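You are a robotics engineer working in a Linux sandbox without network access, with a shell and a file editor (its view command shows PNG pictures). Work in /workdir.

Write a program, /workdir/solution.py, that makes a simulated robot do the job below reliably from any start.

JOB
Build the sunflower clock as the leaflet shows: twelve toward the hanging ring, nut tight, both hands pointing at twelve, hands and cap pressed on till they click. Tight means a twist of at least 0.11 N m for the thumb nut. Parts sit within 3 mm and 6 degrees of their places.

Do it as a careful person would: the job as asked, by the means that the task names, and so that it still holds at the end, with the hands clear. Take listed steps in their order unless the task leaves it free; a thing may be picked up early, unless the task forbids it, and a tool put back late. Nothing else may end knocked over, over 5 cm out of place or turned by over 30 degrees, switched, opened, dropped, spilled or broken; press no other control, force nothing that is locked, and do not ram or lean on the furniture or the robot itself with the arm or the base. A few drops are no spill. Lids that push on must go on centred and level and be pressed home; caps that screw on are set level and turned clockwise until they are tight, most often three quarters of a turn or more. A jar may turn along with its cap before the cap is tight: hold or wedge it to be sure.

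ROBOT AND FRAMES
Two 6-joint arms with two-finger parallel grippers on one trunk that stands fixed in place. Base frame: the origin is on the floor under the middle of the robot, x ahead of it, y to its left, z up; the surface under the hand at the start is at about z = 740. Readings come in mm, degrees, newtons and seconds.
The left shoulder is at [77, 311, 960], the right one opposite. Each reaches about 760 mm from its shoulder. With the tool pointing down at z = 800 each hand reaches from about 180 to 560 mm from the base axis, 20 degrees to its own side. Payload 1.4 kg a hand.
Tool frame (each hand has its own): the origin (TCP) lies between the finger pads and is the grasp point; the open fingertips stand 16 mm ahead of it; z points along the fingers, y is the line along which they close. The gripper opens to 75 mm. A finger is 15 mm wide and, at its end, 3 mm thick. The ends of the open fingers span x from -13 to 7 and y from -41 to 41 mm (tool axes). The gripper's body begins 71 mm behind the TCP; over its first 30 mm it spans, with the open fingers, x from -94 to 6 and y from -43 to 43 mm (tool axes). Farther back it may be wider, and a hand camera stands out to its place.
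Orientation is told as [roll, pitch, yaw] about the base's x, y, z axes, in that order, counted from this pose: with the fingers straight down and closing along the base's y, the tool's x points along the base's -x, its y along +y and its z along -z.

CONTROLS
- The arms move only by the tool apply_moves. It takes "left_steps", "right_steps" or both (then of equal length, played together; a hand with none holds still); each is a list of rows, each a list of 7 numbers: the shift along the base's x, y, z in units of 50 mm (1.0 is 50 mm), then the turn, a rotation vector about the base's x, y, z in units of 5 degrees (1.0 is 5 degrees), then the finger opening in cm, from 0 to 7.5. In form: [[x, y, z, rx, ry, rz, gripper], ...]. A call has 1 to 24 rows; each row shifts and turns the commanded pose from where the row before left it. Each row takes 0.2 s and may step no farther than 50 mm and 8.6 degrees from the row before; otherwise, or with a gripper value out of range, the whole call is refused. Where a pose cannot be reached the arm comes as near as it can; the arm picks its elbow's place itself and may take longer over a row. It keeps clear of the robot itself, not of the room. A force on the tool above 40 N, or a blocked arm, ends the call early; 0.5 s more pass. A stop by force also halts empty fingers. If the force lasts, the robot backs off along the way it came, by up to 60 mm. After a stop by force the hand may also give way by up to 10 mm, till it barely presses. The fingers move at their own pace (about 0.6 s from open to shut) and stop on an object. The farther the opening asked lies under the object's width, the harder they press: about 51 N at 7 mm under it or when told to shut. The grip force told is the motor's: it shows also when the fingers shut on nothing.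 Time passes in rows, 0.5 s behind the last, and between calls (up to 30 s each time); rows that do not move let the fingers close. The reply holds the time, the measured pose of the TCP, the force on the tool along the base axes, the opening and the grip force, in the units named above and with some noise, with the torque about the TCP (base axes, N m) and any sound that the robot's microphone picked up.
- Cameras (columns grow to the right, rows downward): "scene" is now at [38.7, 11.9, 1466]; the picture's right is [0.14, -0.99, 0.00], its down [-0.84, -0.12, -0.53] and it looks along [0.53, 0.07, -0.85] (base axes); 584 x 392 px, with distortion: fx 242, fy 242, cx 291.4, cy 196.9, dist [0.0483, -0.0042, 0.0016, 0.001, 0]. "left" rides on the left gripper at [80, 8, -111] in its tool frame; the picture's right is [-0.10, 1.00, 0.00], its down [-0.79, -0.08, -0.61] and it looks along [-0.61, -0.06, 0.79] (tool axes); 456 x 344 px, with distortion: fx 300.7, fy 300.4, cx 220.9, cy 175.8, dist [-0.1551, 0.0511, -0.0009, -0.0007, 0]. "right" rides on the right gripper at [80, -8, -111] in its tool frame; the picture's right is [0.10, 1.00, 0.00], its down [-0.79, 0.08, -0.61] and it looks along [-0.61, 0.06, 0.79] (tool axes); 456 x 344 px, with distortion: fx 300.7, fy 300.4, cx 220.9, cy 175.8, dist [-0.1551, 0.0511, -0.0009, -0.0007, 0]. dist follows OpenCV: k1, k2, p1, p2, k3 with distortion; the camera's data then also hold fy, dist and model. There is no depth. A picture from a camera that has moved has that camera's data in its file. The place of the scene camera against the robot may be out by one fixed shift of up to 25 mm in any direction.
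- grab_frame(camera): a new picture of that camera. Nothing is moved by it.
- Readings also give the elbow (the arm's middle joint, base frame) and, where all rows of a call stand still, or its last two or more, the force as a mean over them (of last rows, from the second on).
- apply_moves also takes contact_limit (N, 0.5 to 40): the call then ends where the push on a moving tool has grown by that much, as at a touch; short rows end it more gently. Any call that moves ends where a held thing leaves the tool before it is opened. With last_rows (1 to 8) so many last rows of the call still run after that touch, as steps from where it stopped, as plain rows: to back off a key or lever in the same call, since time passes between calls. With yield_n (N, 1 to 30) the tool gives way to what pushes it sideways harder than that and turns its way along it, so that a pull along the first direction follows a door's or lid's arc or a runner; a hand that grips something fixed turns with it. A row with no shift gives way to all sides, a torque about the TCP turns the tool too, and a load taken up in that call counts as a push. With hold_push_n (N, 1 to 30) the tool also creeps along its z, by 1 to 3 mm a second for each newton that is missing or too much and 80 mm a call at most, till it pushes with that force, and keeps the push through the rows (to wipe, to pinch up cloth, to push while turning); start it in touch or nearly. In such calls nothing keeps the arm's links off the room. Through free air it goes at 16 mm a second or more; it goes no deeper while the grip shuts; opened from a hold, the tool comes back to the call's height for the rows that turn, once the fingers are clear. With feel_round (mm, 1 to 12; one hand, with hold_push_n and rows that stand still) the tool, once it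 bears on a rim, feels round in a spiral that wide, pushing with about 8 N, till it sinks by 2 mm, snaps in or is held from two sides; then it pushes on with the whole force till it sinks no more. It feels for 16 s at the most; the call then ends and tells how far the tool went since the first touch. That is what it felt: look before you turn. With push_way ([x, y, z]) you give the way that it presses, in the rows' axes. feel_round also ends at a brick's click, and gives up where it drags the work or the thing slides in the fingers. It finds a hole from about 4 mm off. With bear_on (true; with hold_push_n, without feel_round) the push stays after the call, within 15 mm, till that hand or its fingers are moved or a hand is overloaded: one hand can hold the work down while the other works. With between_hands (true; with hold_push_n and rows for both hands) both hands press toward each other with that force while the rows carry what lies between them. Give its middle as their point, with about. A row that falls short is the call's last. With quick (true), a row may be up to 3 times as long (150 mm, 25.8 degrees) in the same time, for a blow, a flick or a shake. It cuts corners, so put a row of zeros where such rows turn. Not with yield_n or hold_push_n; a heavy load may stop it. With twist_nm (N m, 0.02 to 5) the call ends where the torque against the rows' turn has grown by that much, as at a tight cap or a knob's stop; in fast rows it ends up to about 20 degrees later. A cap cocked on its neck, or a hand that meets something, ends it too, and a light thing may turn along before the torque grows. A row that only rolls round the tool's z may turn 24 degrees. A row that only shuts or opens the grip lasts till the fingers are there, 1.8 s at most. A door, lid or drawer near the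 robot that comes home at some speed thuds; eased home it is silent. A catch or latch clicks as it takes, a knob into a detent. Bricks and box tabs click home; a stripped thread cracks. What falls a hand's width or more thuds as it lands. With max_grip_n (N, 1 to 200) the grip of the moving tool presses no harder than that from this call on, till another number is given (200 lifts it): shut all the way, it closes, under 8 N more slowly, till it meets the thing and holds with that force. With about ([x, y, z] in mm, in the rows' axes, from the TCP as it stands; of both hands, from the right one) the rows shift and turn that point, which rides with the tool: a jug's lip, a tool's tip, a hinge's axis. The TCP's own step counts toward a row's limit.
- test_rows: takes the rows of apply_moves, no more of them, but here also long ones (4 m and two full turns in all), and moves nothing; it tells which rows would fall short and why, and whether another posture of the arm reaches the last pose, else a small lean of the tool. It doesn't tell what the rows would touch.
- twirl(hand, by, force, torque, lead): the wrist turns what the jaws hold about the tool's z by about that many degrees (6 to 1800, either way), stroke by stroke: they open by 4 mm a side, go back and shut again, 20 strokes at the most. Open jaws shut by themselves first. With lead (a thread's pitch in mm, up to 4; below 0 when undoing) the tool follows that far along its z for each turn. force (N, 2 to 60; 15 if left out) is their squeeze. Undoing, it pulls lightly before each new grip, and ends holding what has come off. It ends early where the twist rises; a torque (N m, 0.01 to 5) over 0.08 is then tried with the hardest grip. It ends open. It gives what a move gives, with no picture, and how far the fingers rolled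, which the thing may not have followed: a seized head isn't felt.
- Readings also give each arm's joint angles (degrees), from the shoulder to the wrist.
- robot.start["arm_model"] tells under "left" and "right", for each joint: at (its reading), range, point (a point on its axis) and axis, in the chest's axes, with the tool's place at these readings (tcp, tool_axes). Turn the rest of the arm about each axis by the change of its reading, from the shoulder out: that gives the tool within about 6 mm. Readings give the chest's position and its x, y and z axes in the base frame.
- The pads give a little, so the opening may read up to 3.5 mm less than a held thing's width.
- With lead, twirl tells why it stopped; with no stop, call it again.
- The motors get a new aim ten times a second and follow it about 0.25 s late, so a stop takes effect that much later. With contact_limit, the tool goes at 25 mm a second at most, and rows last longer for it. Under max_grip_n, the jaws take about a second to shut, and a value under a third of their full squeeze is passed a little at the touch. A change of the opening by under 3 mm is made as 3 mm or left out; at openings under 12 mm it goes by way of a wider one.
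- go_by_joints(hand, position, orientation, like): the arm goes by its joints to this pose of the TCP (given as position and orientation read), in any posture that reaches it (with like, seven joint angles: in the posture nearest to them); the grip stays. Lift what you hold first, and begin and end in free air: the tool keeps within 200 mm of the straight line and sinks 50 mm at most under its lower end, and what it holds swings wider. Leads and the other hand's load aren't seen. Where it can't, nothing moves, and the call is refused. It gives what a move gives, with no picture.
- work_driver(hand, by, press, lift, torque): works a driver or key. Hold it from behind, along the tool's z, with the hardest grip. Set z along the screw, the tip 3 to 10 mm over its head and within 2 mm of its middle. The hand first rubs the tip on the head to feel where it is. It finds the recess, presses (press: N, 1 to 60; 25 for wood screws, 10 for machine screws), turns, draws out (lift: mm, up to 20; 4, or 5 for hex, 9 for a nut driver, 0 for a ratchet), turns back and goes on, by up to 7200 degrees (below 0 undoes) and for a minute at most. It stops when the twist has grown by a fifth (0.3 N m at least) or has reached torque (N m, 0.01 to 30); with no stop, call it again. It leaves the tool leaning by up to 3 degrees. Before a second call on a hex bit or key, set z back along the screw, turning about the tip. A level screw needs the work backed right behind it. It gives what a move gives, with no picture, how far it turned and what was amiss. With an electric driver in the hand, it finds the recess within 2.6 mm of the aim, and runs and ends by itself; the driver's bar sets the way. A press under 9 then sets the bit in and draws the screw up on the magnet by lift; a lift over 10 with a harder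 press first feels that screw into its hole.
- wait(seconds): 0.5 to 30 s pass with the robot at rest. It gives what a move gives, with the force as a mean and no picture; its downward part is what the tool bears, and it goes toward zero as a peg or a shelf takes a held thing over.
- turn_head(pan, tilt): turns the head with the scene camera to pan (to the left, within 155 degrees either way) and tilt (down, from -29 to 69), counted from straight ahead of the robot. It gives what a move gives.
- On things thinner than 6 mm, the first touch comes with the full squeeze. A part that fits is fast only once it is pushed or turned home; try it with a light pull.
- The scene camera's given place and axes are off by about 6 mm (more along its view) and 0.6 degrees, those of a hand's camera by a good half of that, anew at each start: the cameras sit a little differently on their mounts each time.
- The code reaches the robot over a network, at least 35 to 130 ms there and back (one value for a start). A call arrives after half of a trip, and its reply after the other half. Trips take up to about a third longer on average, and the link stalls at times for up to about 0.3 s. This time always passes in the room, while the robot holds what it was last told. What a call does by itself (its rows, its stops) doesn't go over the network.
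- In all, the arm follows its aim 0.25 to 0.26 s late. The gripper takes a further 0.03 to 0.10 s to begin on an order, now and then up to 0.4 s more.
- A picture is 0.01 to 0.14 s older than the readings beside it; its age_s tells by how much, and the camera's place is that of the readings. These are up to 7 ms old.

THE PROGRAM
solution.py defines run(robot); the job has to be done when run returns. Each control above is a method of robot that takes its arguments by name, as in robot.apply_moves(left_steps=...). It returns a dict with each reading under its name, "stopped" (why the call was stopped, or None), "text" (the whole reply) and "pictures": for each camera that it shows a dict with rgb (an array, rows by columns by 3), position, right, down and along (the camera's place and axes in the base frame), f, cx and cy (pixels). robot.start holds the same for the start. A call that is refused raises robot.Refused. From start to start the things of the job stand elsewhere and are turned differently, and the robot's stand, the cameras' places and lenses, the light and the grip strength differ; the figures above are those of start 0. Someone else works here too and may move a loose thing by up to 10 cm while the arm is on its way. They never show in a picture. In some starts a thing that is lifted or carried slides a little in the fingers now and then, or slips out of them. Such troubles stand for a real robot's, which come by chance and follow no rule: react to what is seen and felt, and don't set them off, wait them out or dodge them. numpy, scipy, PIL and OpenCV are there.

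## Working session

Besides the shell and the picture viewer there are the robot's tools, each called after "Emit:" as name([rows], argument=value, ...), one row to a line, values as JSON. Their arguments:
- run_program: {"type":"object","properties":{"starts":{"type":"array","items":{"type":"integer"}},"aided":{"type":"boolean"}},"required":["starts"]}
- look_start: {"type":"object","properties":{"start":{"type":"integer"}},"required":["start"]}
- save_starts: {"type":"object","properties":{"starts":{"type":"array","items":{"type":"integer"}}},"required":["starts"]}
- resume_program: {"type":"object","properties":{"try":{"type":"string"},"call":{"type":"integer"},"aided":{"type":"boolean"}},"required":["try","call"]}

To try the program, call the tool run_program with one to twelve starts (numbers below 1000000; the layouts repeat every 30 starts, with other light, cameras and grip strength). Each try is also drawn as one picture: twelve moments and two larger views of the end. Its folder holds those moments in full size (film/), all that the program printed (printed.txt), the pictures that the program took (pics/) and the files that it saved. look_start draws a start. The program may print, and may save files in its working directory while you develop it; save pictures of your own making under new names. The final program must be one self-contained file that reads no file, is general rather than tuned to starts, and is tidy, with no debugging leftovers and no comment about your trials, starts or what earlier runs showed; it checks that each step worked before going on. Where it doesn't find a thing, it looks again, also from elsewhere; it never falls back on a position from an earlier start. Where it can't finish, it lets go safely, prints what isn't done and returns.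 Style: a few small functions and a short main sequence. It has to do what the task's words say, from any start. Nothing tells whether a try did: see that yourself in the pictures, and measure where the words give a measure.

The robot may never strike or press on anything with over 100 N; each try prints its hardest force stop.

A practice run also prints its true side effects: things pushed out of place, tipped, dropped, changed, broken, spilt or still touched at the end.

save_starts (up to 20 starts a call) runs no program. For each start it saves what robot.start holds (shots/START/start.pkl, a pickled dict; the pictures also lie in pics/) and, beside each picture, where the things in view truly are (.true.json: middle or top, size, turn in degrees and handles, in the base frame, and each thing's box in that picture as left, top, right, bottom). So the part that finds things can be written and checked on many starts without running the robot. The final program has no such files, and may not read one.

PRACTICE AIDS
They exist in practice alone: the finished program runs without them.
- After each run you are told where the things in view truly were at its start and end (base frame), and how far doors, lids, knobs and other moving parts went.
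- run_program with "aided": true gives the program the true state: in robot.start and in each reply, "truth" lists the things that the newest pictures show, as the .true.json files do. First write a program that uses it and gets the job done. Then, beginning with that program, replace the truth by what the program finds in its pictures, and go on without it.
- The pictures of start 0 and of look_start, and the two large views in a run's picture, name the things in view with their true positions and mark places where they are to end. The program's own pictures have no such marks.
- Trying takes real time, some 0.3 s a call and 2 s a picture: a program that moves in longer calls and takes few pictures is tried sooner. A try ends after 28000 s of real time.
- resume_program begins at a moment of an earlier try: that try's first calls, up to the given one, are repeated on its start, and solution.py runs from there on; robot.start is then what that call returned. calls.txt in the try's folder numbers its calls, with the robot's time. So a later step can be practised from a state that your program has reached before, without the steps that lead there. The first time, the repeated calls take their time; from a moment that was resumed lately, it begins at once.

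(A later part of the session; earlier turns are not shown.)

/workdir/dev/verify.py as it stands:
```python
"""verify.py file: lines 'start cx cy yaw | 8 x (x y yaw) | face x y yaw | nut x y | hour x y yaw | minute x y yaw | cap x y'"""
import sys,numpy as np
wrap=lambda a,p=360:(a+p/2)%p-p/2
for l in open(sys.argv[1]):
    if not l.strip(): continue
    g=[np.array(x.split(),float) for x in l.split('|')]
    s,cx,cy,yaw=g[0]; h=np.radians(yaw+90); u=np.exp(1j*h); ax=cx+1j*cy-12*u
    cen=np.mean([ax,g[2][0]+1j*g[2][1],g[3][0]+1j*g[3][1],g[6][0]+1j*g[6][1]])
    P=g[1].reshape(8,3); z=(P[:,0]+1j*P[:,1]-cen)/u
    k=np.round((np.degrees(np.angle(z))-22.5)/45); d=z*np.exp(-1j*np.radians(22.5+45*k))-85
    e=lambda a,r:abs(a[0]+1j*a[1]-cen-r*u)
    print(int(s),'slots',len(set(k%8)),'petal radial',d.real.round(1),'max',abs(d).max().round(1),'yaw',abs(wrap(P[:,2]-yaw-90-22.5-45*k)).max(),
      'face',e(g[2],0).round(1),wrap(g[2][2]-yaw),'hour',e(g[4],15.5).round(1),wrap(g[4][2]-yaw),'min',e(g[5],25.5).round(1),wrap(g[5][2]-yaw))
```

Emit:
run_program(starts=[1200,1232,1264,1296,1328,1360,1392,1426,1458,1490,1524,1559], aided=false)

```text
start 1200: the program ran to its end; ended at 1265 s after 1051 calls; force stops 0; side effects: none; picture: runs/055_start1200/film.png
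truly, at the start (base frame, mm): clock back middle [546.0, 106.0, 794.0], turned -90.0 degrees; wooden petal middle [350.0, 313.0, 751.0], turned 137.0 degrees; wooden petal middle [330.0, 400.0, 750.0], turned 1.0 degrees; wooden petal middle [565.0, 330.0, 754.0], turned 90.0 degrees; wooden petal middle [640.0, 330.0, 754.0], turned 90.0 degrees; wooden petal middle [447.0, -310.0, 754.0], turned -60.0 degrees; wooden petal middle [409.0, -93.0, 754.0], turned 107.0 degrees; wooden petal middle [561.0, 504.0, 754.0], turned -82.0 degrees; wooden petal middle [689.0, 460.0, 754.0], turned -3.0 degrees; seed face middle [608.0, -134.0, 758.0], turned -90.0 degrees; thumb nut middle [486.0, 437.0, 753.0], turned -90.0 degrees; hour hand middle [438.0, -228.0, 753.0], turned -90.0 degrees; minute hand middle [557.0, -254.0, 753.0], turned -90.0 degrees; end cap middle [434.0, 357.0, 755.0], turned 126.0 degrees; sunflower clock parts board middle [534.0, 106.0, 744.0], turned -90.0 degrees
truly, at the end (base frame, mm): clock back middle [438.0, 47.0, 794.0], turned -88.0 degrees; wooden petal middle [502.0, 82.0, 778.0], turned 25.0 degrees; wooden petal middle [504.0, 18.0, 778.0], turned -20.0 degrees; wooden petal middle [455.0, 127.0, 778.0], turned 71.0 degrees; wooden petal middle [348.0, 77.0, 778.0], turned 160.0 degrees; wooden petal middle [459.0, -30.0, 778.0], turned -67.0 degrees; wooden petal middle [395.0, -32.0, 778.0], turned -111.0 degrees; wooden petal middle [392.0, 125.0, 778.0], turned 113.0 degrees; wooden petal middle [349.0, 12.0, 778.0], turned -155.0 degrees; seed face middle [425.0, 48.0, 792.0], turned -89.0 degrees; thumb nut middle [426.0, 47.0, 805.0], turned -171.0 degrees; hour hand middle [441.0, 47.0, 817.0], turned -89.0 degrees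; minute hand middle [451.0, 48.0, 828.0], turned -89.0 degrees; end cap middle [426.0, 47.0, 839.0], turned 80.0 degrees; coffee bean beaker middle [340.0, -650.0, 920.0], turned 90.0 degrees; sponge middle [485.0, -555.0, 896.0]
The clock is built.

start 1232: the program ran to its end; ended at 1402 s after 1121 calls; force stops 0; side effects: none; picture: runs/055_start1232/film.png
truly, at the start (base frame, mm): clock back middle [559.0, 107.0, 794.0], turned -91.0 degrees; wooden petal middle [367.0, 426.0, 752.0], turned -50.0 degrees; wooden petal middle [506.0, 332.0, 754.0], turned 89.0 degrees; wooden petal middle [597.0, 335.0, 754.0], turned -72.0 degrees; wooden petal middle [733.0, 397.0, 751.0], turned -93.0 degrees; wooden petal middle [334.0, -52.0, 745.0], turned 99.0 degrees; wooden petal middle [460.0, -321.0, 751.0], turned 4.0 degrees; wooden petal middle [588.0, 501.0, 754.0], turned -88.0 degrees; wooden petal middle [658.0, 455.0, 754.0], turned 89.0 degrees; seed face middle [689.0, -211.0, 758.0], turned -176.0 degrees; thumb nut middle [492.0, 444.0, 753.0], turned 19.0 degrees; hour hand middle [447.0, -226.0, 753.0], turned -91.0 degrees; minute hand middle [567.0, -253.0, 753.0], turned -91.0 degrees; end cap middle [419.0, 316.0, 755.0], turned 58.0 degrees; sponge middle [485.0, -555.0, 896.0]
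truly, at the end (base frame, mm): clock back middle [443.0, 51.0, 794.0], turned -88.0 degrees; wooden petal middle [510.0, 21.0, 778.0], turned -20.0 degrees; wooden petal middle [507.0, 85.0, 778.0], turned 25.0 degrees; wooden petal middle [460.0, 130.0, 778.0], turned 70.0 degrees; wooden petal middle [353.0, 16.0, 778.0], turned -157.0 degrees; wooden petal middle [465.0, -26.0, 778.0], turned -66.0 degrees; wooden petal middle [401.0, -28.0, 778.0], turned -112.0 degrees; wooden petal middle [397.0, 130.0, 778.0], turned 113.0 degrees; wooden petal middle [352.0, 82.0, 778.0], turned 158.0 degrees; seed face middle [431.0, 51.0, 792.0], turned -88.0 degrees; thumb nut middle [431.0, 51.0, 805.0], turned -44.0 degrees; hour hand middle [447.0, 51.0, 817.0], turned -89.0 degrees; minute hand middle [457.0, 51.0, 828.0], turned -88.0 degrees; end cap middle [431.0, 51.0, 839.0], turned 34.0 degrees; coffee bean beaker middle [340.0, -650.0, 920.0], turned 90.0 degrees; sponge middle [485.0, -555.0, 896.0]
Not done: not seen in place: petal. On the clock: ['petal', 'petal', 'petal', 'petal', 'petal', 'petal', 'petal', 'petal', 'face', 'thumb nut', 'hour hand', 'minute hand', 'cap'].

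start 1264: the program ran to its end; ended at 1738 s after 1405 calls; force stops 0; side effects: none; picture: runs/055_start1264/film.png
truly, at the start (base frame, mm): clock back middle [567.0, 105.0, 794.0], turned -90.0 degrees; wooden petal middle [453.0, 361.0, 754.0], turned -146.0 degrees; wooden petal middle [239.0, 183.0, 745.0], turned -136.0 degrees; wooden petal middle [585.0, 329.0, 754.0], turned 90.0 degrees; wooden petal middle [660.0, 329.0, 754.0], turned 90.0 degrees; wooden petal middle [360.0, -44.0, 751.0], turned -160.0 degrees; wooden petal middle [442.0, -127.0, 754.0], turned 174.0 degrees; wooden petal middle [728.0, 454.0, 753.0], turned 95.0 degrees; wooden petal middle [601.0, 463.0, 754.0], turned 56.0 degrees; seed face middle [615.0, -130.0, 758.0], turned 42.0 degrees; thumb nut middle [494.0, 469.0, 753.0], turned 114.0 degrees; hour hand middle [461.0, -230.0, 753.0], turned -90.0 degrees; minute hand middle [581.0, -255.0, 753.0], turned -90.0 degrees; sunflower clock parts board middle [555.0, 105.0, 744.0], turned -90.0 degrees
truly, at the end (base frame, mm): clock back middle [462.0, 49.0, 794.0], turned -87.0 degrees; wooden petal middle [526.0, 85.0, 778.0], turned 25.0 degrees; wooden petal middle [529.0, 20.0, 778.0], turned -19.0 degrees; wooden petal middle [478.0, 129.0, 778.0], turned 70.0 degrees; wooden petal middle [369.0, 78.0, 778.0], turned 161.0 degrees; wooden petal middle [486.0, -28.0, 778.0], turned -65.0 degrees; wooden petal middle [421.0, -31.0, 778.0], turned -110.0 degrees; wooden petal middle [372.0, 12.0, 778.0], turned -154.0 degrees; wooden petal middle [412.0, 127.0, 778.0], turned 115.0 degrees; seed face middle [449.0, 49.0, 792.0], turned -86.0 degrees; thumb nut middle [450.0, 49.0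, 805.0], turned 43.0 degrees; hour hand middle [465.0, 50.0, 817.0], turned -87.0 degrees; minute hand middle [475.0, 50.0, 828.0], turned -87.0 degrees; end cap middle [450.0, 49.0, 839.0], turned 44.0 degrees; coffee bean beaker middle [340.0, -650.0, 920.0], turned 90.0 degrees; sponge middle [485.0, -555.0, 896.0]
Missed: the nut is not down on the face.
Missed: the hour hand did not click.
Missed: the cap is not where it was.
The clock is built.

start 1296: the program ran to its end; ended at 1250 s after 1051 calls; force stops 0; side effects: none; picture: runs/055_start1296/film.png
truly, at the start (base frame, mm): clock back middle [567.0, 5.0, 794.0], turned -90.0 degrees; wooden petal middle [365.0, 227.0, 750.0], turned -102.0 degrees; wooden petal middle [429.0, 394.0, 754.0], turned -179.0 degrees; wooden petal middle [585.0, 229.0, 754.0], turned 90.0 degrees; wooden petal middle [712.0, 306.0, 754.0], turned -161.0 degrees; wooden petal middle [354.0, -154.0, 750.0], turned -34.0 degrees; wooden petal middle [510.0, -219.0, 754.0], turned -90.0 degrees; wooden petal middle [589.0, 330.0, 754.0], turned -171.0 degrees; wooden petal middle [673.0, 437.0, 752.0], turned -61.0 degrees; seed face middle [630.0, -235.0, 758.0], turned -90.0 degrees; thumb nut middle [505.0, 335.0, 753.0], turned -90.0 degrees; hour hand middle [461.0, -330.0, 753.0], turned -90.0 degrees; minute hand middle [581.0, -355.0, 753.0], turned -90.0 degrees; end cap middle [269.0, 184.0, 746.0], turned 35.0 degrees; sunflower clock parts board middle [555.0, 5.0, 744.0], turned -90.0 degrees
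truly, at the end (base frame, mm): clock back middle [453.0, 50.0, 794.0], turned -91.0 degrees; wooden petal middle [518.0, 18.0, 778.0], turned -23.0 degrees; wooden petal middle [517.0, 82.0, 778.0], turned 23.0 degrees; wooden petal middle [409.0, 129.0, 778.0], turned 111.0 degrees; wooden petal middle [362.0, 18.0, 778.0], turned -158.0 degrees; wooden petal middle [471.0, -28.0, 778.0], turned -68.0 degrees; wooden petal middle [407.0, -27.0, 778.0], turned -114.0 degrees; wooden petal middle [473.0, 128.0, 778.0], turned 67.0 degrees; wooden petal middle [363.0, 83.0, 778.0], turned 157.0 degrees; seed face middle [440.0, 51.0, 792.0], turned -91.0 degrees; thumb nut middle [440.0, 50.0, 805.0], turned -157.0 degrees; hour hand middle [456.0, 50.0, 817.0], turned -91.0 degrees; minute hand middle [466.0, 50.0, 828.0], turned -91.0 degrees; end cap middle [440.0, 50.0, 839.0], turned 77.0 degrees; sponge middle [485.0, -655.0, 896.0]
The clock is built.

start 1328: the program ran to its end; ended at 1364 s after 1106 calls; force stops 0; side effects: none; picture: runs/055_start1328/film.png
truly, at the start (base frame, mm): clock back middle [567.0, 105.0, 794.0], turned -90.0 degrees; wooden petal middle [432.0, 384.0, 754.0], turned -85.0 degrees; wooden petal middle [311.0, 333.0, 745.0], turned -123.0 degrees; wooden petal middle [585.0, 329.0, 754.0], turned 90.0 degrees; wooden petal middle [713.0, 365.0, 754.0], turned -13.0 degrees; wooden petal middle [487.0, -131.0, 754.0], turned -163.0 degrees; wooden petal middle [319.0, -30.0, 745.0], turned 37.0 degrees; wooden petal middle [574.0, 449.0, 754.0], turned -102.0 degrees; wooden petal middle [691.0, 475.0, 754.0], turned -9.0 degrees; seed face middle [630.0, -135.0, 758.0], turned -90.0 degrees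; thumb nut middle [487.0, 482.0, 753.0], turned -118.0 degrees; hour hand middle [461.0, -230.0, 753.0], turned -90.0 degrees; end cap middle [302.0, 417.0, 746.0], turned 165.0 degrees; sunflower clock parts board middle [555.0, 105.0, 744.0], turned -90.0 degrees
truly, at the end (base frame, mm): clock back middle [455.0, 48.0, 794.0], turned -88.0 degrees; wooden petal middle [519.0, 84.0, 778.0], turned 25.0 degrees; wooden petal middle [523.0, 19.0, 778.0], turned -20.0 degrees; wooden petal middle [472.0, 128.0, 778.0], turned 69.0 degrees; wooden petal middle [364.0, 77.0, 778.0], turned 160.0 degrees; wooden petal middle [414.0, -31.0, 778.0], turned -110.0 degrees; wooden petal middle [479.0, -29.0, 778.0], turned -65.0 degrees; wooden petal middle [408.0, 125.0, 778.0], turned 114.0 degrees; wooden petal middle [367.0, 12.0, 778.0], turned -154.0 degrees; seed face middle [443.0, 48.0, 792.0], turned -87.0 degrees; thumb nut middle [443.0, 48.0, 805.0], turned 159.0 degrees; hour hand middle [459.0, 49.0, 817.0], turned -88.0 degrees; minute hand middle [469.0, 49.0, 828.0], turned -88.0 degrees; end cap middle [443.0, 48.0, 839.0], turned 91.0 degrees; coffee bean beaker middle [340.0, -650.0, 920.0], turned 90.0 degrees; sponge middle [485.0, -555.0, 896.0]
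The clock is built.

start 1360: the program ran to its end; ended at 1383 s after 1143 calls; force stops 0; side effects: none; picture: runs/055_start1360/film.png
truly, at the start (base frame, mm): clock back middle [567.0, 105.0, 794.0], turned -90.0 degrees; wooden petal middle [360.0, 269.0, 750.0], turned 138.0 degrees; wooden petal middle [359.0, 469.0, 750.0], turned -131.0 degrees; wooden petal middle [585.0, 329.0, 754.0], turned 90.0 degrees; wooden petal middle [660.0, 329.0, 754.0], turned 90.0 degrees; wooden petal middle [358.0, -126.0, 751.0], turned 22.0 degrees; wooden petal middle [425.0, -323.0, 753.0], turned 93.0 degrees; wooden petal middle [571.0, 484.0, 754.0], turned 92.0 degrees; wooden petal middle [671.0, 465.0, 754.0], turned 152.0 degrees; seed face middle [605.0, -144.0, 758.0], turned -25.0 degrees; thumb nut middle [503.0, 517.0, 753.0], turned -36.0 degrees; hour hand middle [461.0, -230.0, 753.0], turned -90.0 degrees; end cap middle [457.0, 356.0, 755.0], turned 133.0 degrees; sunflower clock parts board middle [555.0, 105.0, 744.0], turned -90.0 degrees
truly, at the end (base frame, mm): clock back middle [457.0, 48.0, 794.0], turned -87.0 degrees; wooden petal middle [524.0, 21.0, 778.0], turned -18.0 degrees; wooden petal middle [520.0, 85.0, 778.0], turned 27.0 degrees; wooden petal middle [471.0, 128.0, 778.0], turned 72.0 degrees; wooden petal middle [365.0, 74.0, 778.0], turned 162.0 degrees; wooden petal middle [480.0, -30.0, 778.0], turned -66.0 degrees; wooden petal middle [416.0, -33.0, 778.0], turned -110.0 degrees; wooden petal middle [408.0, 124.0, 778.0], turned 116.0 degrees; wooden petal middle [368.0, 11.0, 778.0], turned -154.0 degrees; seed face middle [444.0, 48.0, 792.0], turned -87.0 degrees; thumb nut middle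 [444.0, 48.0, 805.0], turned -160.0 degrees; hour hand middle [460.0, 49.0, 817.0], turned -86.0 degrees; minute hand middle [470.0, 49.0, 828.0], turned -87.0 degrees; end cap middle [444.0, 48.0, 839.0], turned 91.0 degrees; coffee bean beaker middle [340.0, -650.0, 920.0], turned 90.0 degrees; sponge middle [485.0, -555.0, 896.0]
The clock is built.

start 1392: the program ran to its end; ended at 1507 s after 1147 calls; force stops 0; side effects: none; picture: runs/055_start1392/film.png
truly, at the start (base frame, mm): clock back middle [567.0, 105.0, 794.0], turned -90.0 degrees; wooden petal middle [471.0, 313.0, 754.0], turned 15.0 degrees; wooden petal middle [448.0, 514.0, 754.0], turned 127.0 degrees; wooden petal middle [585.0, 329.0, 754.0], turned 90.0 degrees; wooden petal middle [680.0, 368.0, 754.0], turned -3.0 degrees; wooden petal middle [287.0, -9.0, 745.0], turned -6.0 degrees; wooden petal middle [347.0, -145.0, 745.0], turned 111.0 degrees; wooden petal middle [622.0, 514.0, 754.0], turned -26.0 degrees; wooden petal middle [728.0, 507.0, 753.0], turned 103.0 degrees; seed face middle [630.0, -135.0, 758.0], turned -90.0 degrees; thumb nut middle [505.0, 435.0, 753.0], turned -90.0 degrees; hour hand middle [461.0, -230.0, 753.0], turned -90.0 degrees; end cap middle [322.0, 356.0, 746.0], turned 71.0 degrees; sunflower clock parts board middle [555.0, 105.0, 744.0], turned -90.0 degrees
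truly, at the end (base frame, mm): clock back middle [456.0, 51.0, 794.0], turned -88.0 degrees; wooden petal middle [522.0, 21.0, 778.0], turned -20.0 degrees; wooden petal middle [520.0, 86.0, 778.0], turned 27.0 degrees; wooden petal middle [474.0, 130.0, 778.0], turned 69.0 degrees; wooden petal middle [365.0, 80.0, 778.0], turned 160.0 degrees; wooden petal middle [412.0, -30.0, 778.0], turned -112.0 degrees; wooden petal middle [477.0, -26.0, 778.0], turned -67.0 degrees; wooden petal middle [410.0, 129.0, 778.0], turned 113.0 degrees; wooden petal middle [366.0, 16.0, 778.0], turned -157.0 degrees; seed face middle [444.0, 51.0, 792.0], turned -88.0 degrees; thumb nut middle [444.0, 51.0, 805.0], turned -173.0 degrees; hour hand middle [459.0, 51.0, 817.0], turned -89.0 degrees; minute hand middle [469.0, 52.0, 828.0], turned -88.0 degrees; end cap middle [444.0, 51.0, 839.0], turned 30.0 degrees; coffee bean beaker middle [340.0, -650.0, 920.0], turned 90.0 degrees; sponge middle [485.0, -555.0, 896.0]
Missed: the fingers did not get down beside the petal.
The clock is built.

start 1426: the program ran to its end; ended at 230 s after 146 calls; force stops 0; side effects: none; picture: runs/055_start1426/film.png
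truly, at the start (base frame, mm): clock back middle [567.0, 5.0, 794.0], turned -90.0 degrees; wooden petal middle [236.0, 131.0, 745.0], turned -46.0 degrees; wooden petal middle [483.0, 257.0, 754.0], turned 73.0 degrees; wooden petal middle [585.0, 229.0, 754.0], turned 90.0 degrees; wooden petal middle [660.0, 229.0, 754.0], turned 90.0 degrees; wooden petal middle [361.0, -192.0, 750.0], turned -57.0 degrees; wooden petal middle [517.0, -423.0, 752.0], turned -160.0 degrees; wooden petal middle [580.0, 414.0, 754.0], turned 176.0 degrees; wooden petal middle [731.0, 286.0, 752.0], turned 94.0 degrees; seed face middle [567.0, -235.0, 758.0], turned 5.0 degrees; thumb nut middle [487.0, 417.0, 753.0], turned 44.0 degrees; hour hand middle [461.0, -330.0, 753.0], turned -90.0 degrees; minute hand middle [581.0, -355.0, 753.0], turned -90.0 degrees; end cap middle [331.0, 241.0, 746.0], turned -20.0 degrees; sunflower clock parts board middle [555.0, 5.0, 744.0], turned -90.0 degrees
truly, at the end (base frame, mm): clock back middle [567.0, 5.0, 794.0], turned -90.0 degrees; wooden petal middle [236.0, 131.0, 745.0], turned -46.0 degrees; wooden petal middle [483.0, 257.0, 754.0], turned 73.0 degrees; wooden petal middle [585.0, 229.0, 754.0], turned 90.0 degrees; wooden petal middle [660.0, 229.0, 754.0], turned 90.0 degrees; wooden petal middle [361.0, -192.0, 750.0], turned -57.0 degrees; wooden petal middle [517.0, -423.0, 752.0], turned -160.0 degrees; wooden petal middle [580.0, 414.0, 754.0], turned 176.0 degrees; wooden petal middle [731.0, 286.0, 752.0], turned 94.0 degrees; seed face middle [567.0, -235.0, 758.0], turned 5.0 degrees; thumb nut middle [487.0, 417.0, 753.0], turned 44.0 degrees; hour hand middle [461.0, -330.0, 753.0], turned -90.0 degrees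; minute hand middle [581.0, -355.0, 753.0], turned -90.0 degrees; end cap middle [331.0, 241.0, 746.0], turned -20.0 degrees; sponge middle [485.0, -655.0, 896.0]; coffee bean beaker middle [340.0, -750.0, 920.0], turned 90.0 degrees
Missed: the board was not seen.
Missed: the board was not seen.
Missed: the board was not seen.
Missed: the board was not seen.
Missed: the board was not seen.
Missed: the board was not seen.
Missed: the board was not seen.
Missed: the board was not seen.
Not done: gave up after 8 tries. On the clock: [].

start 1458: the program ran to its end; ended at 1455 s after 1193 calls; force stops 0; side effects: none; picture: runs/055_start1458/film.png
truly, at the start (base frame, mm): clock back middle [563.0, 109.0, 794.0], turned -90.0 degrees; wooden petal middle [379.0, 368.0, 754.0], turned 151.0 degrees; wooden petal middle [504.0, 333.0, 754.0], turned 90.0 degrees; wooden petal middle [579.0, 333.0, 754.0], turned 90.0 degrees; wooden petal middle [654.0, 334.0, 754.0], turned 90.0 degrees; wooden petal middle [355.0, -36.0, 751.0], turned 152.0 degrees; wooden petal middle [506.0, -115.0, 754.0], turned -90.0 degrees; wooden petal middle [579.0, 458.0, 754.0], turned 90.0 degrees; wooden petal middle [675.0, 510.0, 754.0], turned 163.0 degrees; seed face middle [626.0, -131.0, 758.0], turned -90.0 degrees; thumb nut middle [500.0, 421.0, 753.0], turned -162.0 degrees; hour hand middle [457.0, -226.0, 753.0], turned -90.0 degrees; end cap middle [404.0, 481.0, 755.0], turned 142.0 degrees; sunflower clock parts board middle [550.0, 109.0, 744.0], turned -90.0 degrees
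truly, at the end (base frame, mm): clock back middle [451.0, 45.0, 794.0], turned -89.0 degrees; wooden petal middle [516.0, 14.0, 778.0], turned -22.0 degrees; wooden petal middle [515.0, 78.0, 778.0], turned 23.0 degrees; wooden petal middle [469.0, 124.0, 778.0], turned 69.0 degrees; wooden petal middle [361.0, 75.0, 778.0], turned 159.0 degrees; wooden petal middle [470.0, -33.0, 778.0], turned -68.0 degrees; wooden petal middle [407.0, -34.0, 778.0], turned -112.0 degrees; wooden petal middle [405.0, 123.0, 778.0], turned 114.0 degrees; wooden petal middle [361.0, 11.0, 778.0], turned -156.0 degrees; seed face middle [438.0, 45.0, 792.0], turned -89.0 degrees; thumb nut middle [438.0, 45.0, 805.0], turned 145.0 degrees; hour hand middle [454.0, 45.0, 817.0], turned -89.0 degrees; minute hand middle [464.0, 45.0, 828.0], turned -89.0 degrees; end cap middle [438.0, 45.0, 839.0], turned 82.0 degrees; coffee bean beaker middle [340.0, -650.0, 920.0], turned 90.0 degrees; sponge middle [485.0, -555.0, 896.0]
Missed: the petal is not where it was.
The clock is built.

start 1490: the program ran to its end; ended at 1581 s after 1233 calls; force stops 0; side effects: none; picture: runs/055_start1490/film.png
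truly, at the start (base frame, mm): clock back middle [567.0, 105.0, 794.0], turned -90.0 degrees; wooden petal middle [258.0, 327.0, 745.0], turned 115.0 degrees; wooden petal middle [510.0, 329.0, 754.0], turned 90.0 degrees; wooden petal middle [585.0, 329.0, 754.0], turned 90.0 degrees; wooden petal middle [735.0, 467.0, 751.0], turned 98.0 degrees; wooden petal middle [277.0, -75.0, 745.0], turned 80.0 degrees; wooden petal middle [494.0, -98.0, 754.0], turned 29.0 degrees; wooden petal middle [575.0, 526.0, 754.0], turned 119.0 degrees; wooden petal middle [660.0, 454.0, 754.0], turned 90.0 degrees; seed face middle [630.0, -135.0, 758.0], turned -90.0 degrees; thumb nut middle [480.0, 468.0, 753.0], turned 68.0 degrees; hour hand middle [461.0, -230.0, 753.0], turned -90.0 degrees; minute hand middle [581.0, -255.0, 753.0], turned -90.0 degrees; end cap middle [439.0, 344.0, 755.0], turned 119.0 degrees; sunflower clock parts board middle [555.0, 105.0, 744.0], turned -90.0 degrees; sponge middle [485.0, -555.0, 896.0]
truly, at the end (base frame, mm): clock back middle [455.0, 49.0, 794.0], turned -87.0 degrees; wooden petal middle [521.0, 20.0, 778.0], turned -20.0 degrees; wooden petal middle [519.0, 84.0, 778.0], turned 24.0 degrees; wooden petal middle [472.0, 128.0, 778.0], turned 70.0 degrees; wooden petal middle [366.0, 11.0, 778.0], turned -153.0 degrees; wooden petal middle [479.0, -27.0, 778.0], turned -64.0 degrees; wooden petal middle [415.0, -32.0, 778.0], turned -108.0 degrees; wooden petal middle [408.0, 125.0, 778.0], turned 114.0 degrees; wooden petal middle [363.0, 76.0, 778.0], turned 162.0 degrees; seed face middle [442.0, 48.0, 792.0], turned -88.0 degrees; thumb nut middle [442.0, 49.0, 805.0], turned -18.0 degrees; hour hand middle [458.0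, 49.0, 817.0], turned -88.0 degrees; minute hand middle [468.0, 50.0, 828.0], turned -87.0 degrees; end cap middle [442.0, 49.0, 839.0], turned 95.0 degrees; coffee bean beaker middle [340.0, -650.0, 920.0], turned 90.0 degrees; sponge middle [485.0, -555.0, 896.0]
Missed: the petal is not where it was.
The clock is built.

start 1524: the program ran to its end; ended at 1625 s after 1291 calls; force stops 0; side effects: none; picture: runs/055_start1524/film.png
truly, at the start (base frame, mm): clock back middle [567.0, 105.0, 794.0], turned -90.0 degrees; wooden petal middle [392.0, 480.0, 754.0], turned 40.0 degrees; wooden petal middle [427.0, 307.0, 754.0], turned 146.0 degrees; wooden petal middle [585.0, 329.0, 754.0], turned 90.0 degrees; wooden petal middle [710.0, 360.0, 754.0], turned 179.0 degrees; wooden petal middle [374.0, -93.0, 752.0], turned -13.0 degrees; wooden petal middle [402.0, -314.0, 754.0], turned 99.0 degrees; wooden petal middle [585.0, 454.0, 754.0], turned 90.0 degrees; wooden petal middle [678.0, 436.0, 754.0], turned -15.0 degrees; seed face middle [630.0, -135.0, 758.0], turned -90.0 degrees; thumb nut middle [518.0, 512.0, 753.0], turned -177.0 degrees; hour hand middle [461.0, -230.0, 753.0], turned -90.0 degrees; minute hand middle [581.0, -255.0, 753.0], turned -90.0 degrees; end cap middle [476.0, 489.0, 755.0], turned 123.0 degrees; sponge middle [485.0, -555.0, 896.0]
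truly, at the end (base frame, mm): clock back middle [456.0, 48.0, 794.0], turned -89.0 degrees; wooden petal middle [522.0, 82.0, 778.0], turned 25.0 degrees; wooden petal middle [524.0, 17.0, 778.0], turned -20.0 degrees; wooden petal middle [476.0, 126.0, 778.0], turned 69.0 degrees; wooden petal middle [368.0, 13.0, 778.0], turned -156.0 degrees; wooden petal middle [477.0, -29.0, 778.0], turned -66.0 degrees; wooden petal middle [414.0, -32.0, 778.0], turned -111.0 degrees; wooden petal middle [412.0, 124.0, 778.0], turned 113.0 degrees; wooden petal middle [367.0, 78.0, 778.0], turned 159.0 degrees; seed face middle [444.0, 48.0, 792.0], turned -88.0 degrees; thumb nut middle [444.0, 47.0, 805.0], turned 126.0 degrees; hour hand middle [460.0, 48.0, 817.0], turned -89.0 degrees; minute hand middle [470.0, 48.0, 828.0], turned -89.0 degrees; end cap middle [444.0, 47.0, 839.0], turned 106.0 degrees; coffee bean beaker middle [340.0, -650.0, 920.0], turned 90.0 degrees; sponge middle [485.0, -555.0, 896.0]
Missed: the clock is not where it was.
The clock is built.

start 1559: the program ran to its end; ended at 879 s after 721 calls; force stops 0; side effects: none; picture: runs/055_start1559/film.png
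truly, at the start (base frame, mm): clock back middle [538.0, 82.0, 794.0], turned 1.0 degrees; wooden petal middle [236.0, 319.0, 745.0], turned 27.0 degrees; wooden petal middle [457.0, 519.0, 754.0], turned -47.0 degrees; wooden petal middle [560.0, 333.0, 754.0], turned -26.0 degrees; wooden petal middle [660.0, 329.0, 754.0], turned 90.0 degrees; wooden petal middle [278.0, -7.0, 745.0], turned -67.0 degrees; wooden petal middle [451.0, -118.0, 754.0], turned 164.0 degrees; wooden petal middle [616.0, 487.0, 754.0], turned -78.0 degrees; wooden petal middle [728.0, 498.0, 754.0], turned 158.0 degrees; seed face middle [603.0, -140.0, 758.0], turned 89.0 degrees; thumb nut middle [477.0, 410.0, 753.0], turned -11.0 degrees; hour hand middle [461.0, -230.0, 753.0], turned -90.0 degrees; minute hand middle [581.0, -255.0, 753.0], turned -90.0 degrees; end cap middle [420.0, 419.0, 755.0], turned -15.0 degrees; sponge middle [485.0, -555.0, 896.0]; sunflower clock parts board middle [555.0, 105.0, 744.0], turned -90.0 degrees
truly, at the end (base frame, mm): clock back middle [442.0, 61.0, 794.0], turned 0.0 degrees; wooden petal middle [521.0, 16.0, 778.0], turned -22.0 degrees; wooden petal middle [521.0, 80.0, 778.0], turned 20.0 degrees; wooden petal middle [475.0, 127.0, 778.0], turned 67.0 degrees; wooden petal middle [365.0, 80.0, 778.0], turned 158.0 degrees; wooden petal middle [475.0, -29.0, 778.0], turned -67.0 degrees; wooden petal middle [410.0, -31.0, 778.0], turned -113.0 degrees; wooden petal middle [410.0, 127.0, 778.0], turned 112.0 degrees; wooden petal middle [759.0, 551.0, 745.0], turned 105.0 degrees; seed face middle [603.0, -139.0, 758.0], turned 89.0 degrees; thumb nut middle [478.0, 411.0, 753.0], turned -11.0 degrees; hour hand middle [461.0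, -229.0, 753.0], turned -90.0 degrees; minute hand middle [581.0, -254.0, 753.0], turned -90.0 degrees; end cap middle [421.0, 420.0, 755.0], turned -15.0 degrees; coffee bean beaker middle [340.0, -650.0, 920.0], turned 90.0 degrees; sponge middle [485.0, -555.0, 896.0]
Missed: the petal is not where it was.
Missed: the board was not seen.
Missed: the petal is out of reach.
Missed: the place for the petal is out of reach.
Missed: the place for the petal is out of reach.
Missed: the place for the petal is out of reach.
Missed: the place for the petal is out of reach.
Missed: the place for the petal is out of reach.
Missed: the place for the petal is out of reach.
Missed: the place for the petal is out of reach.
Not done: gave up after 8 tries. On the clock: ['petal', 'petal', 'petal', 'petal', 'petal', 'petal', 'petal'].
```

```bash
cd /workdir; cat > /tmp/v055.txt <<'E'
1200 438 47 -88|502 82 25 504 18 -20 455 127 71 348 77 160 459 -30 -67 395 -32 -111 392 125 113 349 12 -155|425 48 -89|426 47|441 47 -89|451 48 -89|426 47
1232 443 51 -88|510 21 -20 507 85 25 460 130 70 353 16 -157 465 -26 -66 401 -28 -112 397 130 113 352 82 158|431 51 -88|431 51|447 51 -89|457 51 -88|431 51
1264 462 49 -87|526 85 25 529 20 -19 478 129 70 369 78 161 486 -28 -65 421 -31 -110 372 12 -154 412 127 115|449 49 -86|450 49|465 50 -87|475 50 -87|450 49
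1296 453 50 -91|518 18 -23 517 82 23 409 129 111 362 18 -158 471 -28 -68 407 -27 -114 473 128 67 363 83 157|440 51 -91|440 50|456 50 -91|466 50 -91|440 50
1328 455 48 -88|519 84 25 523 19 -20 472 128 69 364 77 160 414 -31 -110 479 -29 -65 408 125 114 367 12 -154|443 48 -87|443 48|459 49 -88|469 49 -88|443 48
1360 457 48 -87|524 21 -18 520 85 27 471 128 72 365 74 162 480 -30 -66 416 -33 -110 408 124 116 368 11 -154|444 48 -87|444 48|460 49 -86|470 49 -87|444 48
1392 456 51 -88|522 21 -20 520 86 27 474 130 69 365 80 160 412 -30 -112 477 -26 -67 410 129 113 366 16 -157|444 51 -88|444 51|459 51 -89|469 52 -88|444 51
1458 451 45 -89|516 14 -22 515 78 23 469 124 69 361 75 159 470 -33 -68 407 -34 -112 405 123 114 361 11 -156|438 45 -89|438 45|454 45 -89|464 45 -89|438 45
1490 455 49 -87|521 20 -20 519 84 24 472 128 70 366 11 -153 479 -27 -64 415 -32 -108 408 125 114 363 76 162|442 48 -88|442 49|458 49 -88|468 50 -87|442 49
1524 456 48 -89|522 82 25 524 17 -20 476 126 69 368 13 -156 477 -29 -66 414 -32 -111 412 124 113 367 78 159|444 48 -88|444 47|460 48 -89|470 48 -89|444 47
E
python3 dev/verify.py /tmp/v055.txt; ls dev src; cat dev/build.py; cat dev/ed.py; cat dev/redo.py
```

```text
1200 slots 8 petal radial [-1.2 -1.5  0.  -1.7 -1.  -0.1 -0.2 -0.6] max 2.0 yaw 1.5 face 1.1 -1.0 hour 0.7 -1.0 min 0.2 -1.0
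1232 slots 8 petal radial [-0.5 -1.7 -0.7  0.4 -0.9 -0.6  1.1 -0.1] max 2.2 yaw 1.5 face 0.1 0.0 hour 0.7 -1.0 min 0.9 0.0
1264 slots 8 petal radial [-0.6 -0.7 -0.   0.9 -0.  -0.1  1.   1.8] max 1.8 yaw 0.5 face 0.8 1.0 hour 0.4 0.0 min 0.3 0.0
1296 slots 8 petal radial [-0.8 -2.  -0.3 -0.4 -0.9 -0.9 -0.7 -1.1] max 2.4 yaw 1.5 face 0.7 0.0 hour 0.3 0.0 min 0.3 0.0
1328 slots 8 petal radial [-0.9  0.1  0.2 -0.8 -0.9 -0.1 -0.3 -1. ] max 1.6 yaw 1.5 face 0.1 1.0 hour 0.8 0.0 min 0.6 0.0
1360 slots 8 petal radial [-0.9 -0.6 -0.5 -1.6  0.6  0.6 -0.7 -0.3] max 2.4 yaw 1.5 face 0.3 0.0 hour 0.4 1.0 min 0.3 0.0
1392 slots 8 petal radial [-1.5 -1.3 -0.4 -0.8  2.  -1.3  0.2  0.4] max 2.6 yaw 2.5 face 0.1 0.0 hour 0.7 -1.0 min 0.5 0.0
1458 slots 8 petal radial [-1.3 -1.4 -0.2 -2.1 -0.9 -0.1 -0.2 -0.6] max 2.1 yaw 1.5 face 0.3 0.0 hour 0.3 0.0 min 0.5 0.0
1490 slots 8 petal radial [-1.2 -0.5 -0.2  0.  -1.   0.1 -1.3 -1.1] max 2.4 yaw 1.5 face 0.6 -1.0 hour 0.5 -1.0 min 0.3 0.0
1524 slots 8 petal radial [ 0.3  0.6 -0.2 -1.6 -1.7 -0.1 -2.  -2.2] max 2.4 yaw 1.5 face 0.6 1.0 hour 0.6 0.0 min 0.5 0.0
dev:
an1.py
build.py
cal1.py
cal2.py
cal3.py
cal4.py
cal5.py
capsee.py
capsee2.py
clockcal.pkl
crop.py
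dips.py
dq.py
drags.py
drift.py
e1.py
e10.py
e11.py
e12.py
e13.py
e14.py
e15.py
e16.py
e17.py
e18.py
e2.py
e3.py
e4.py
e5.py
e6.py
e7.py
e8.py
e9.py
ed.py
em.py
ends.py
facecal.pkl
facefit.py
far.py
fit0.py
fits.py
glare.py
hi.sh
holdz.py
kin.py
kin0.py
knocks.py
leans.py
lib.py
mock.py
mont.py
nutz.py
pecks.py
push_sim.py
pushes.py
redo.py
ring.py
say.sh
shim.py
slid.py
slid2.py
slid3.py
st.py
starterr.pkl
stiff.py
t1.py
t2.py
t3.py
traces.py
track.py
track2.py
truecam.py
ts.py
ts2.py
tsurvey.py
twists.py
util.py
verify.py

src:
a_geometry.py
b_shapes.py
c_vision.py
d_arm.py
e_bench.py
f_steps.py
"""build.py lib|dev|final|<name> [try call]   (resume from the last mark at that call)"""
import sys,glob,pickle,base64,zlib
mode=sys.argv[1]
src=''.join(open(f).read() for f in sorted(glob.glob('/workdir/src/*.py')))
shim=open('/workdir/dev/shim.py').read()
open('/workdir/dev/lib.py','w').write(src+shim)
if mode=='lib': sys.exit()
if mode!='final':
    src+='\n'+shim
    if mode!='dev': src+='\n'+open(f'/workdir/dev/{mode}.py').read()
    src+='\n'+open('/workdir/dev/traces.py').read()
    if len(sys.argv)>2:
        d=(glob.glob(f'/workdir/runs/{sys.argv[2]}') or glob.glob(f'/workdir/runs/{sys.argv[2]}*'))[0]
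        marks=[m for m in pickle.load(open(d+'/log.pkl','rb'))['marks'] if m[0]==int(sys.argv[3])]
        print('resume',d,[m[1] for m in marks])
        src+=f"\nRESUME = zlib.decompress(base64.b64decode({base64.b64encode(zlib.compress(marks[-1][2]))!r}))\n"
open('/workdir/solution.py','w').write(src)
compile(src,'solution.py','exec')
def sub(path, old, new):
    path='/workdir/src/'+{'a':'a_geometry','b':'b_shapes','c':'c_vision','d':'d_arm','e':'e_bench','f':'f_steps'}[path]+'.py'
    s=open(path).read()
    assert s.count(old)==1, (path, old, s.count(old))
    open(path,'w').write(s.replace(old,new))
def cut(path, start, end, new):
    """replace from the start marker up to (not including) the end marker; end None = to the end"""
    path='/workdir/src/'+{'a':'a_geometry','b':'b_shapes','c':'c_vision','d':'d_arm','e':'e_bench','f':'f_steps'}[path]+'.py'
    s=open(path).read()
    assert s.count(start)==1, (path, start, s.count(start))
    i=s.index(start); j=len(s) if end is None else s.index(end,i+1)
    open(path,'w').write(s[:i]+new+s[j:])
"""redo.py try scene_picture_number ... : survey a scene picture offline and plan for each thing"""
import sys;sys.path.insert(0,'/workdir/dev')
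from fits import *
def offline(t,n):
    d=run_dir(t)
    class R:
        start=pickle.load(open('/workdir/shots/0/start.pkl','rb'))
        def grab_frame(self,camera): return dict(pictures=dict(scene=loadpic(f'{d}/pics/{n:03d}_scene.png')))
    b=Bench(R());b.use=lambda a:None
    return b
if __name__=='__main__':
  for n in map(int,sys.argv[2:]):
    b=offline(sys.argv[1],n)
    if n>500: b.mounted=[Thing(PETAL,s) for s in SLOTS]+[Thing(FACE,FACE_SEAT)]
    try: b.find_clock()
    except Missed as e: print(e)
    b.survey(*b.overview())
    print(n,'tray',pp(b.tray),'clock',pp(b.clock.pose))
    for th in list(b.loose):
        s=brief(th)+' tilt %.1f'%tilt(th.pose)
        seat={NUT.name:NUT_SEAT,HOUR.name:HOUR_SEAT,MINUTE.name:MINUTE_SEAT,CAP.name:CAP_SEAT}.get(th.part.name)
        if seat is None: continue
        try: print('  ',s,brief(plan(b,th,frame(b.work_spot)@seat)))
        except Missed as e: print('  ',s,e)
```

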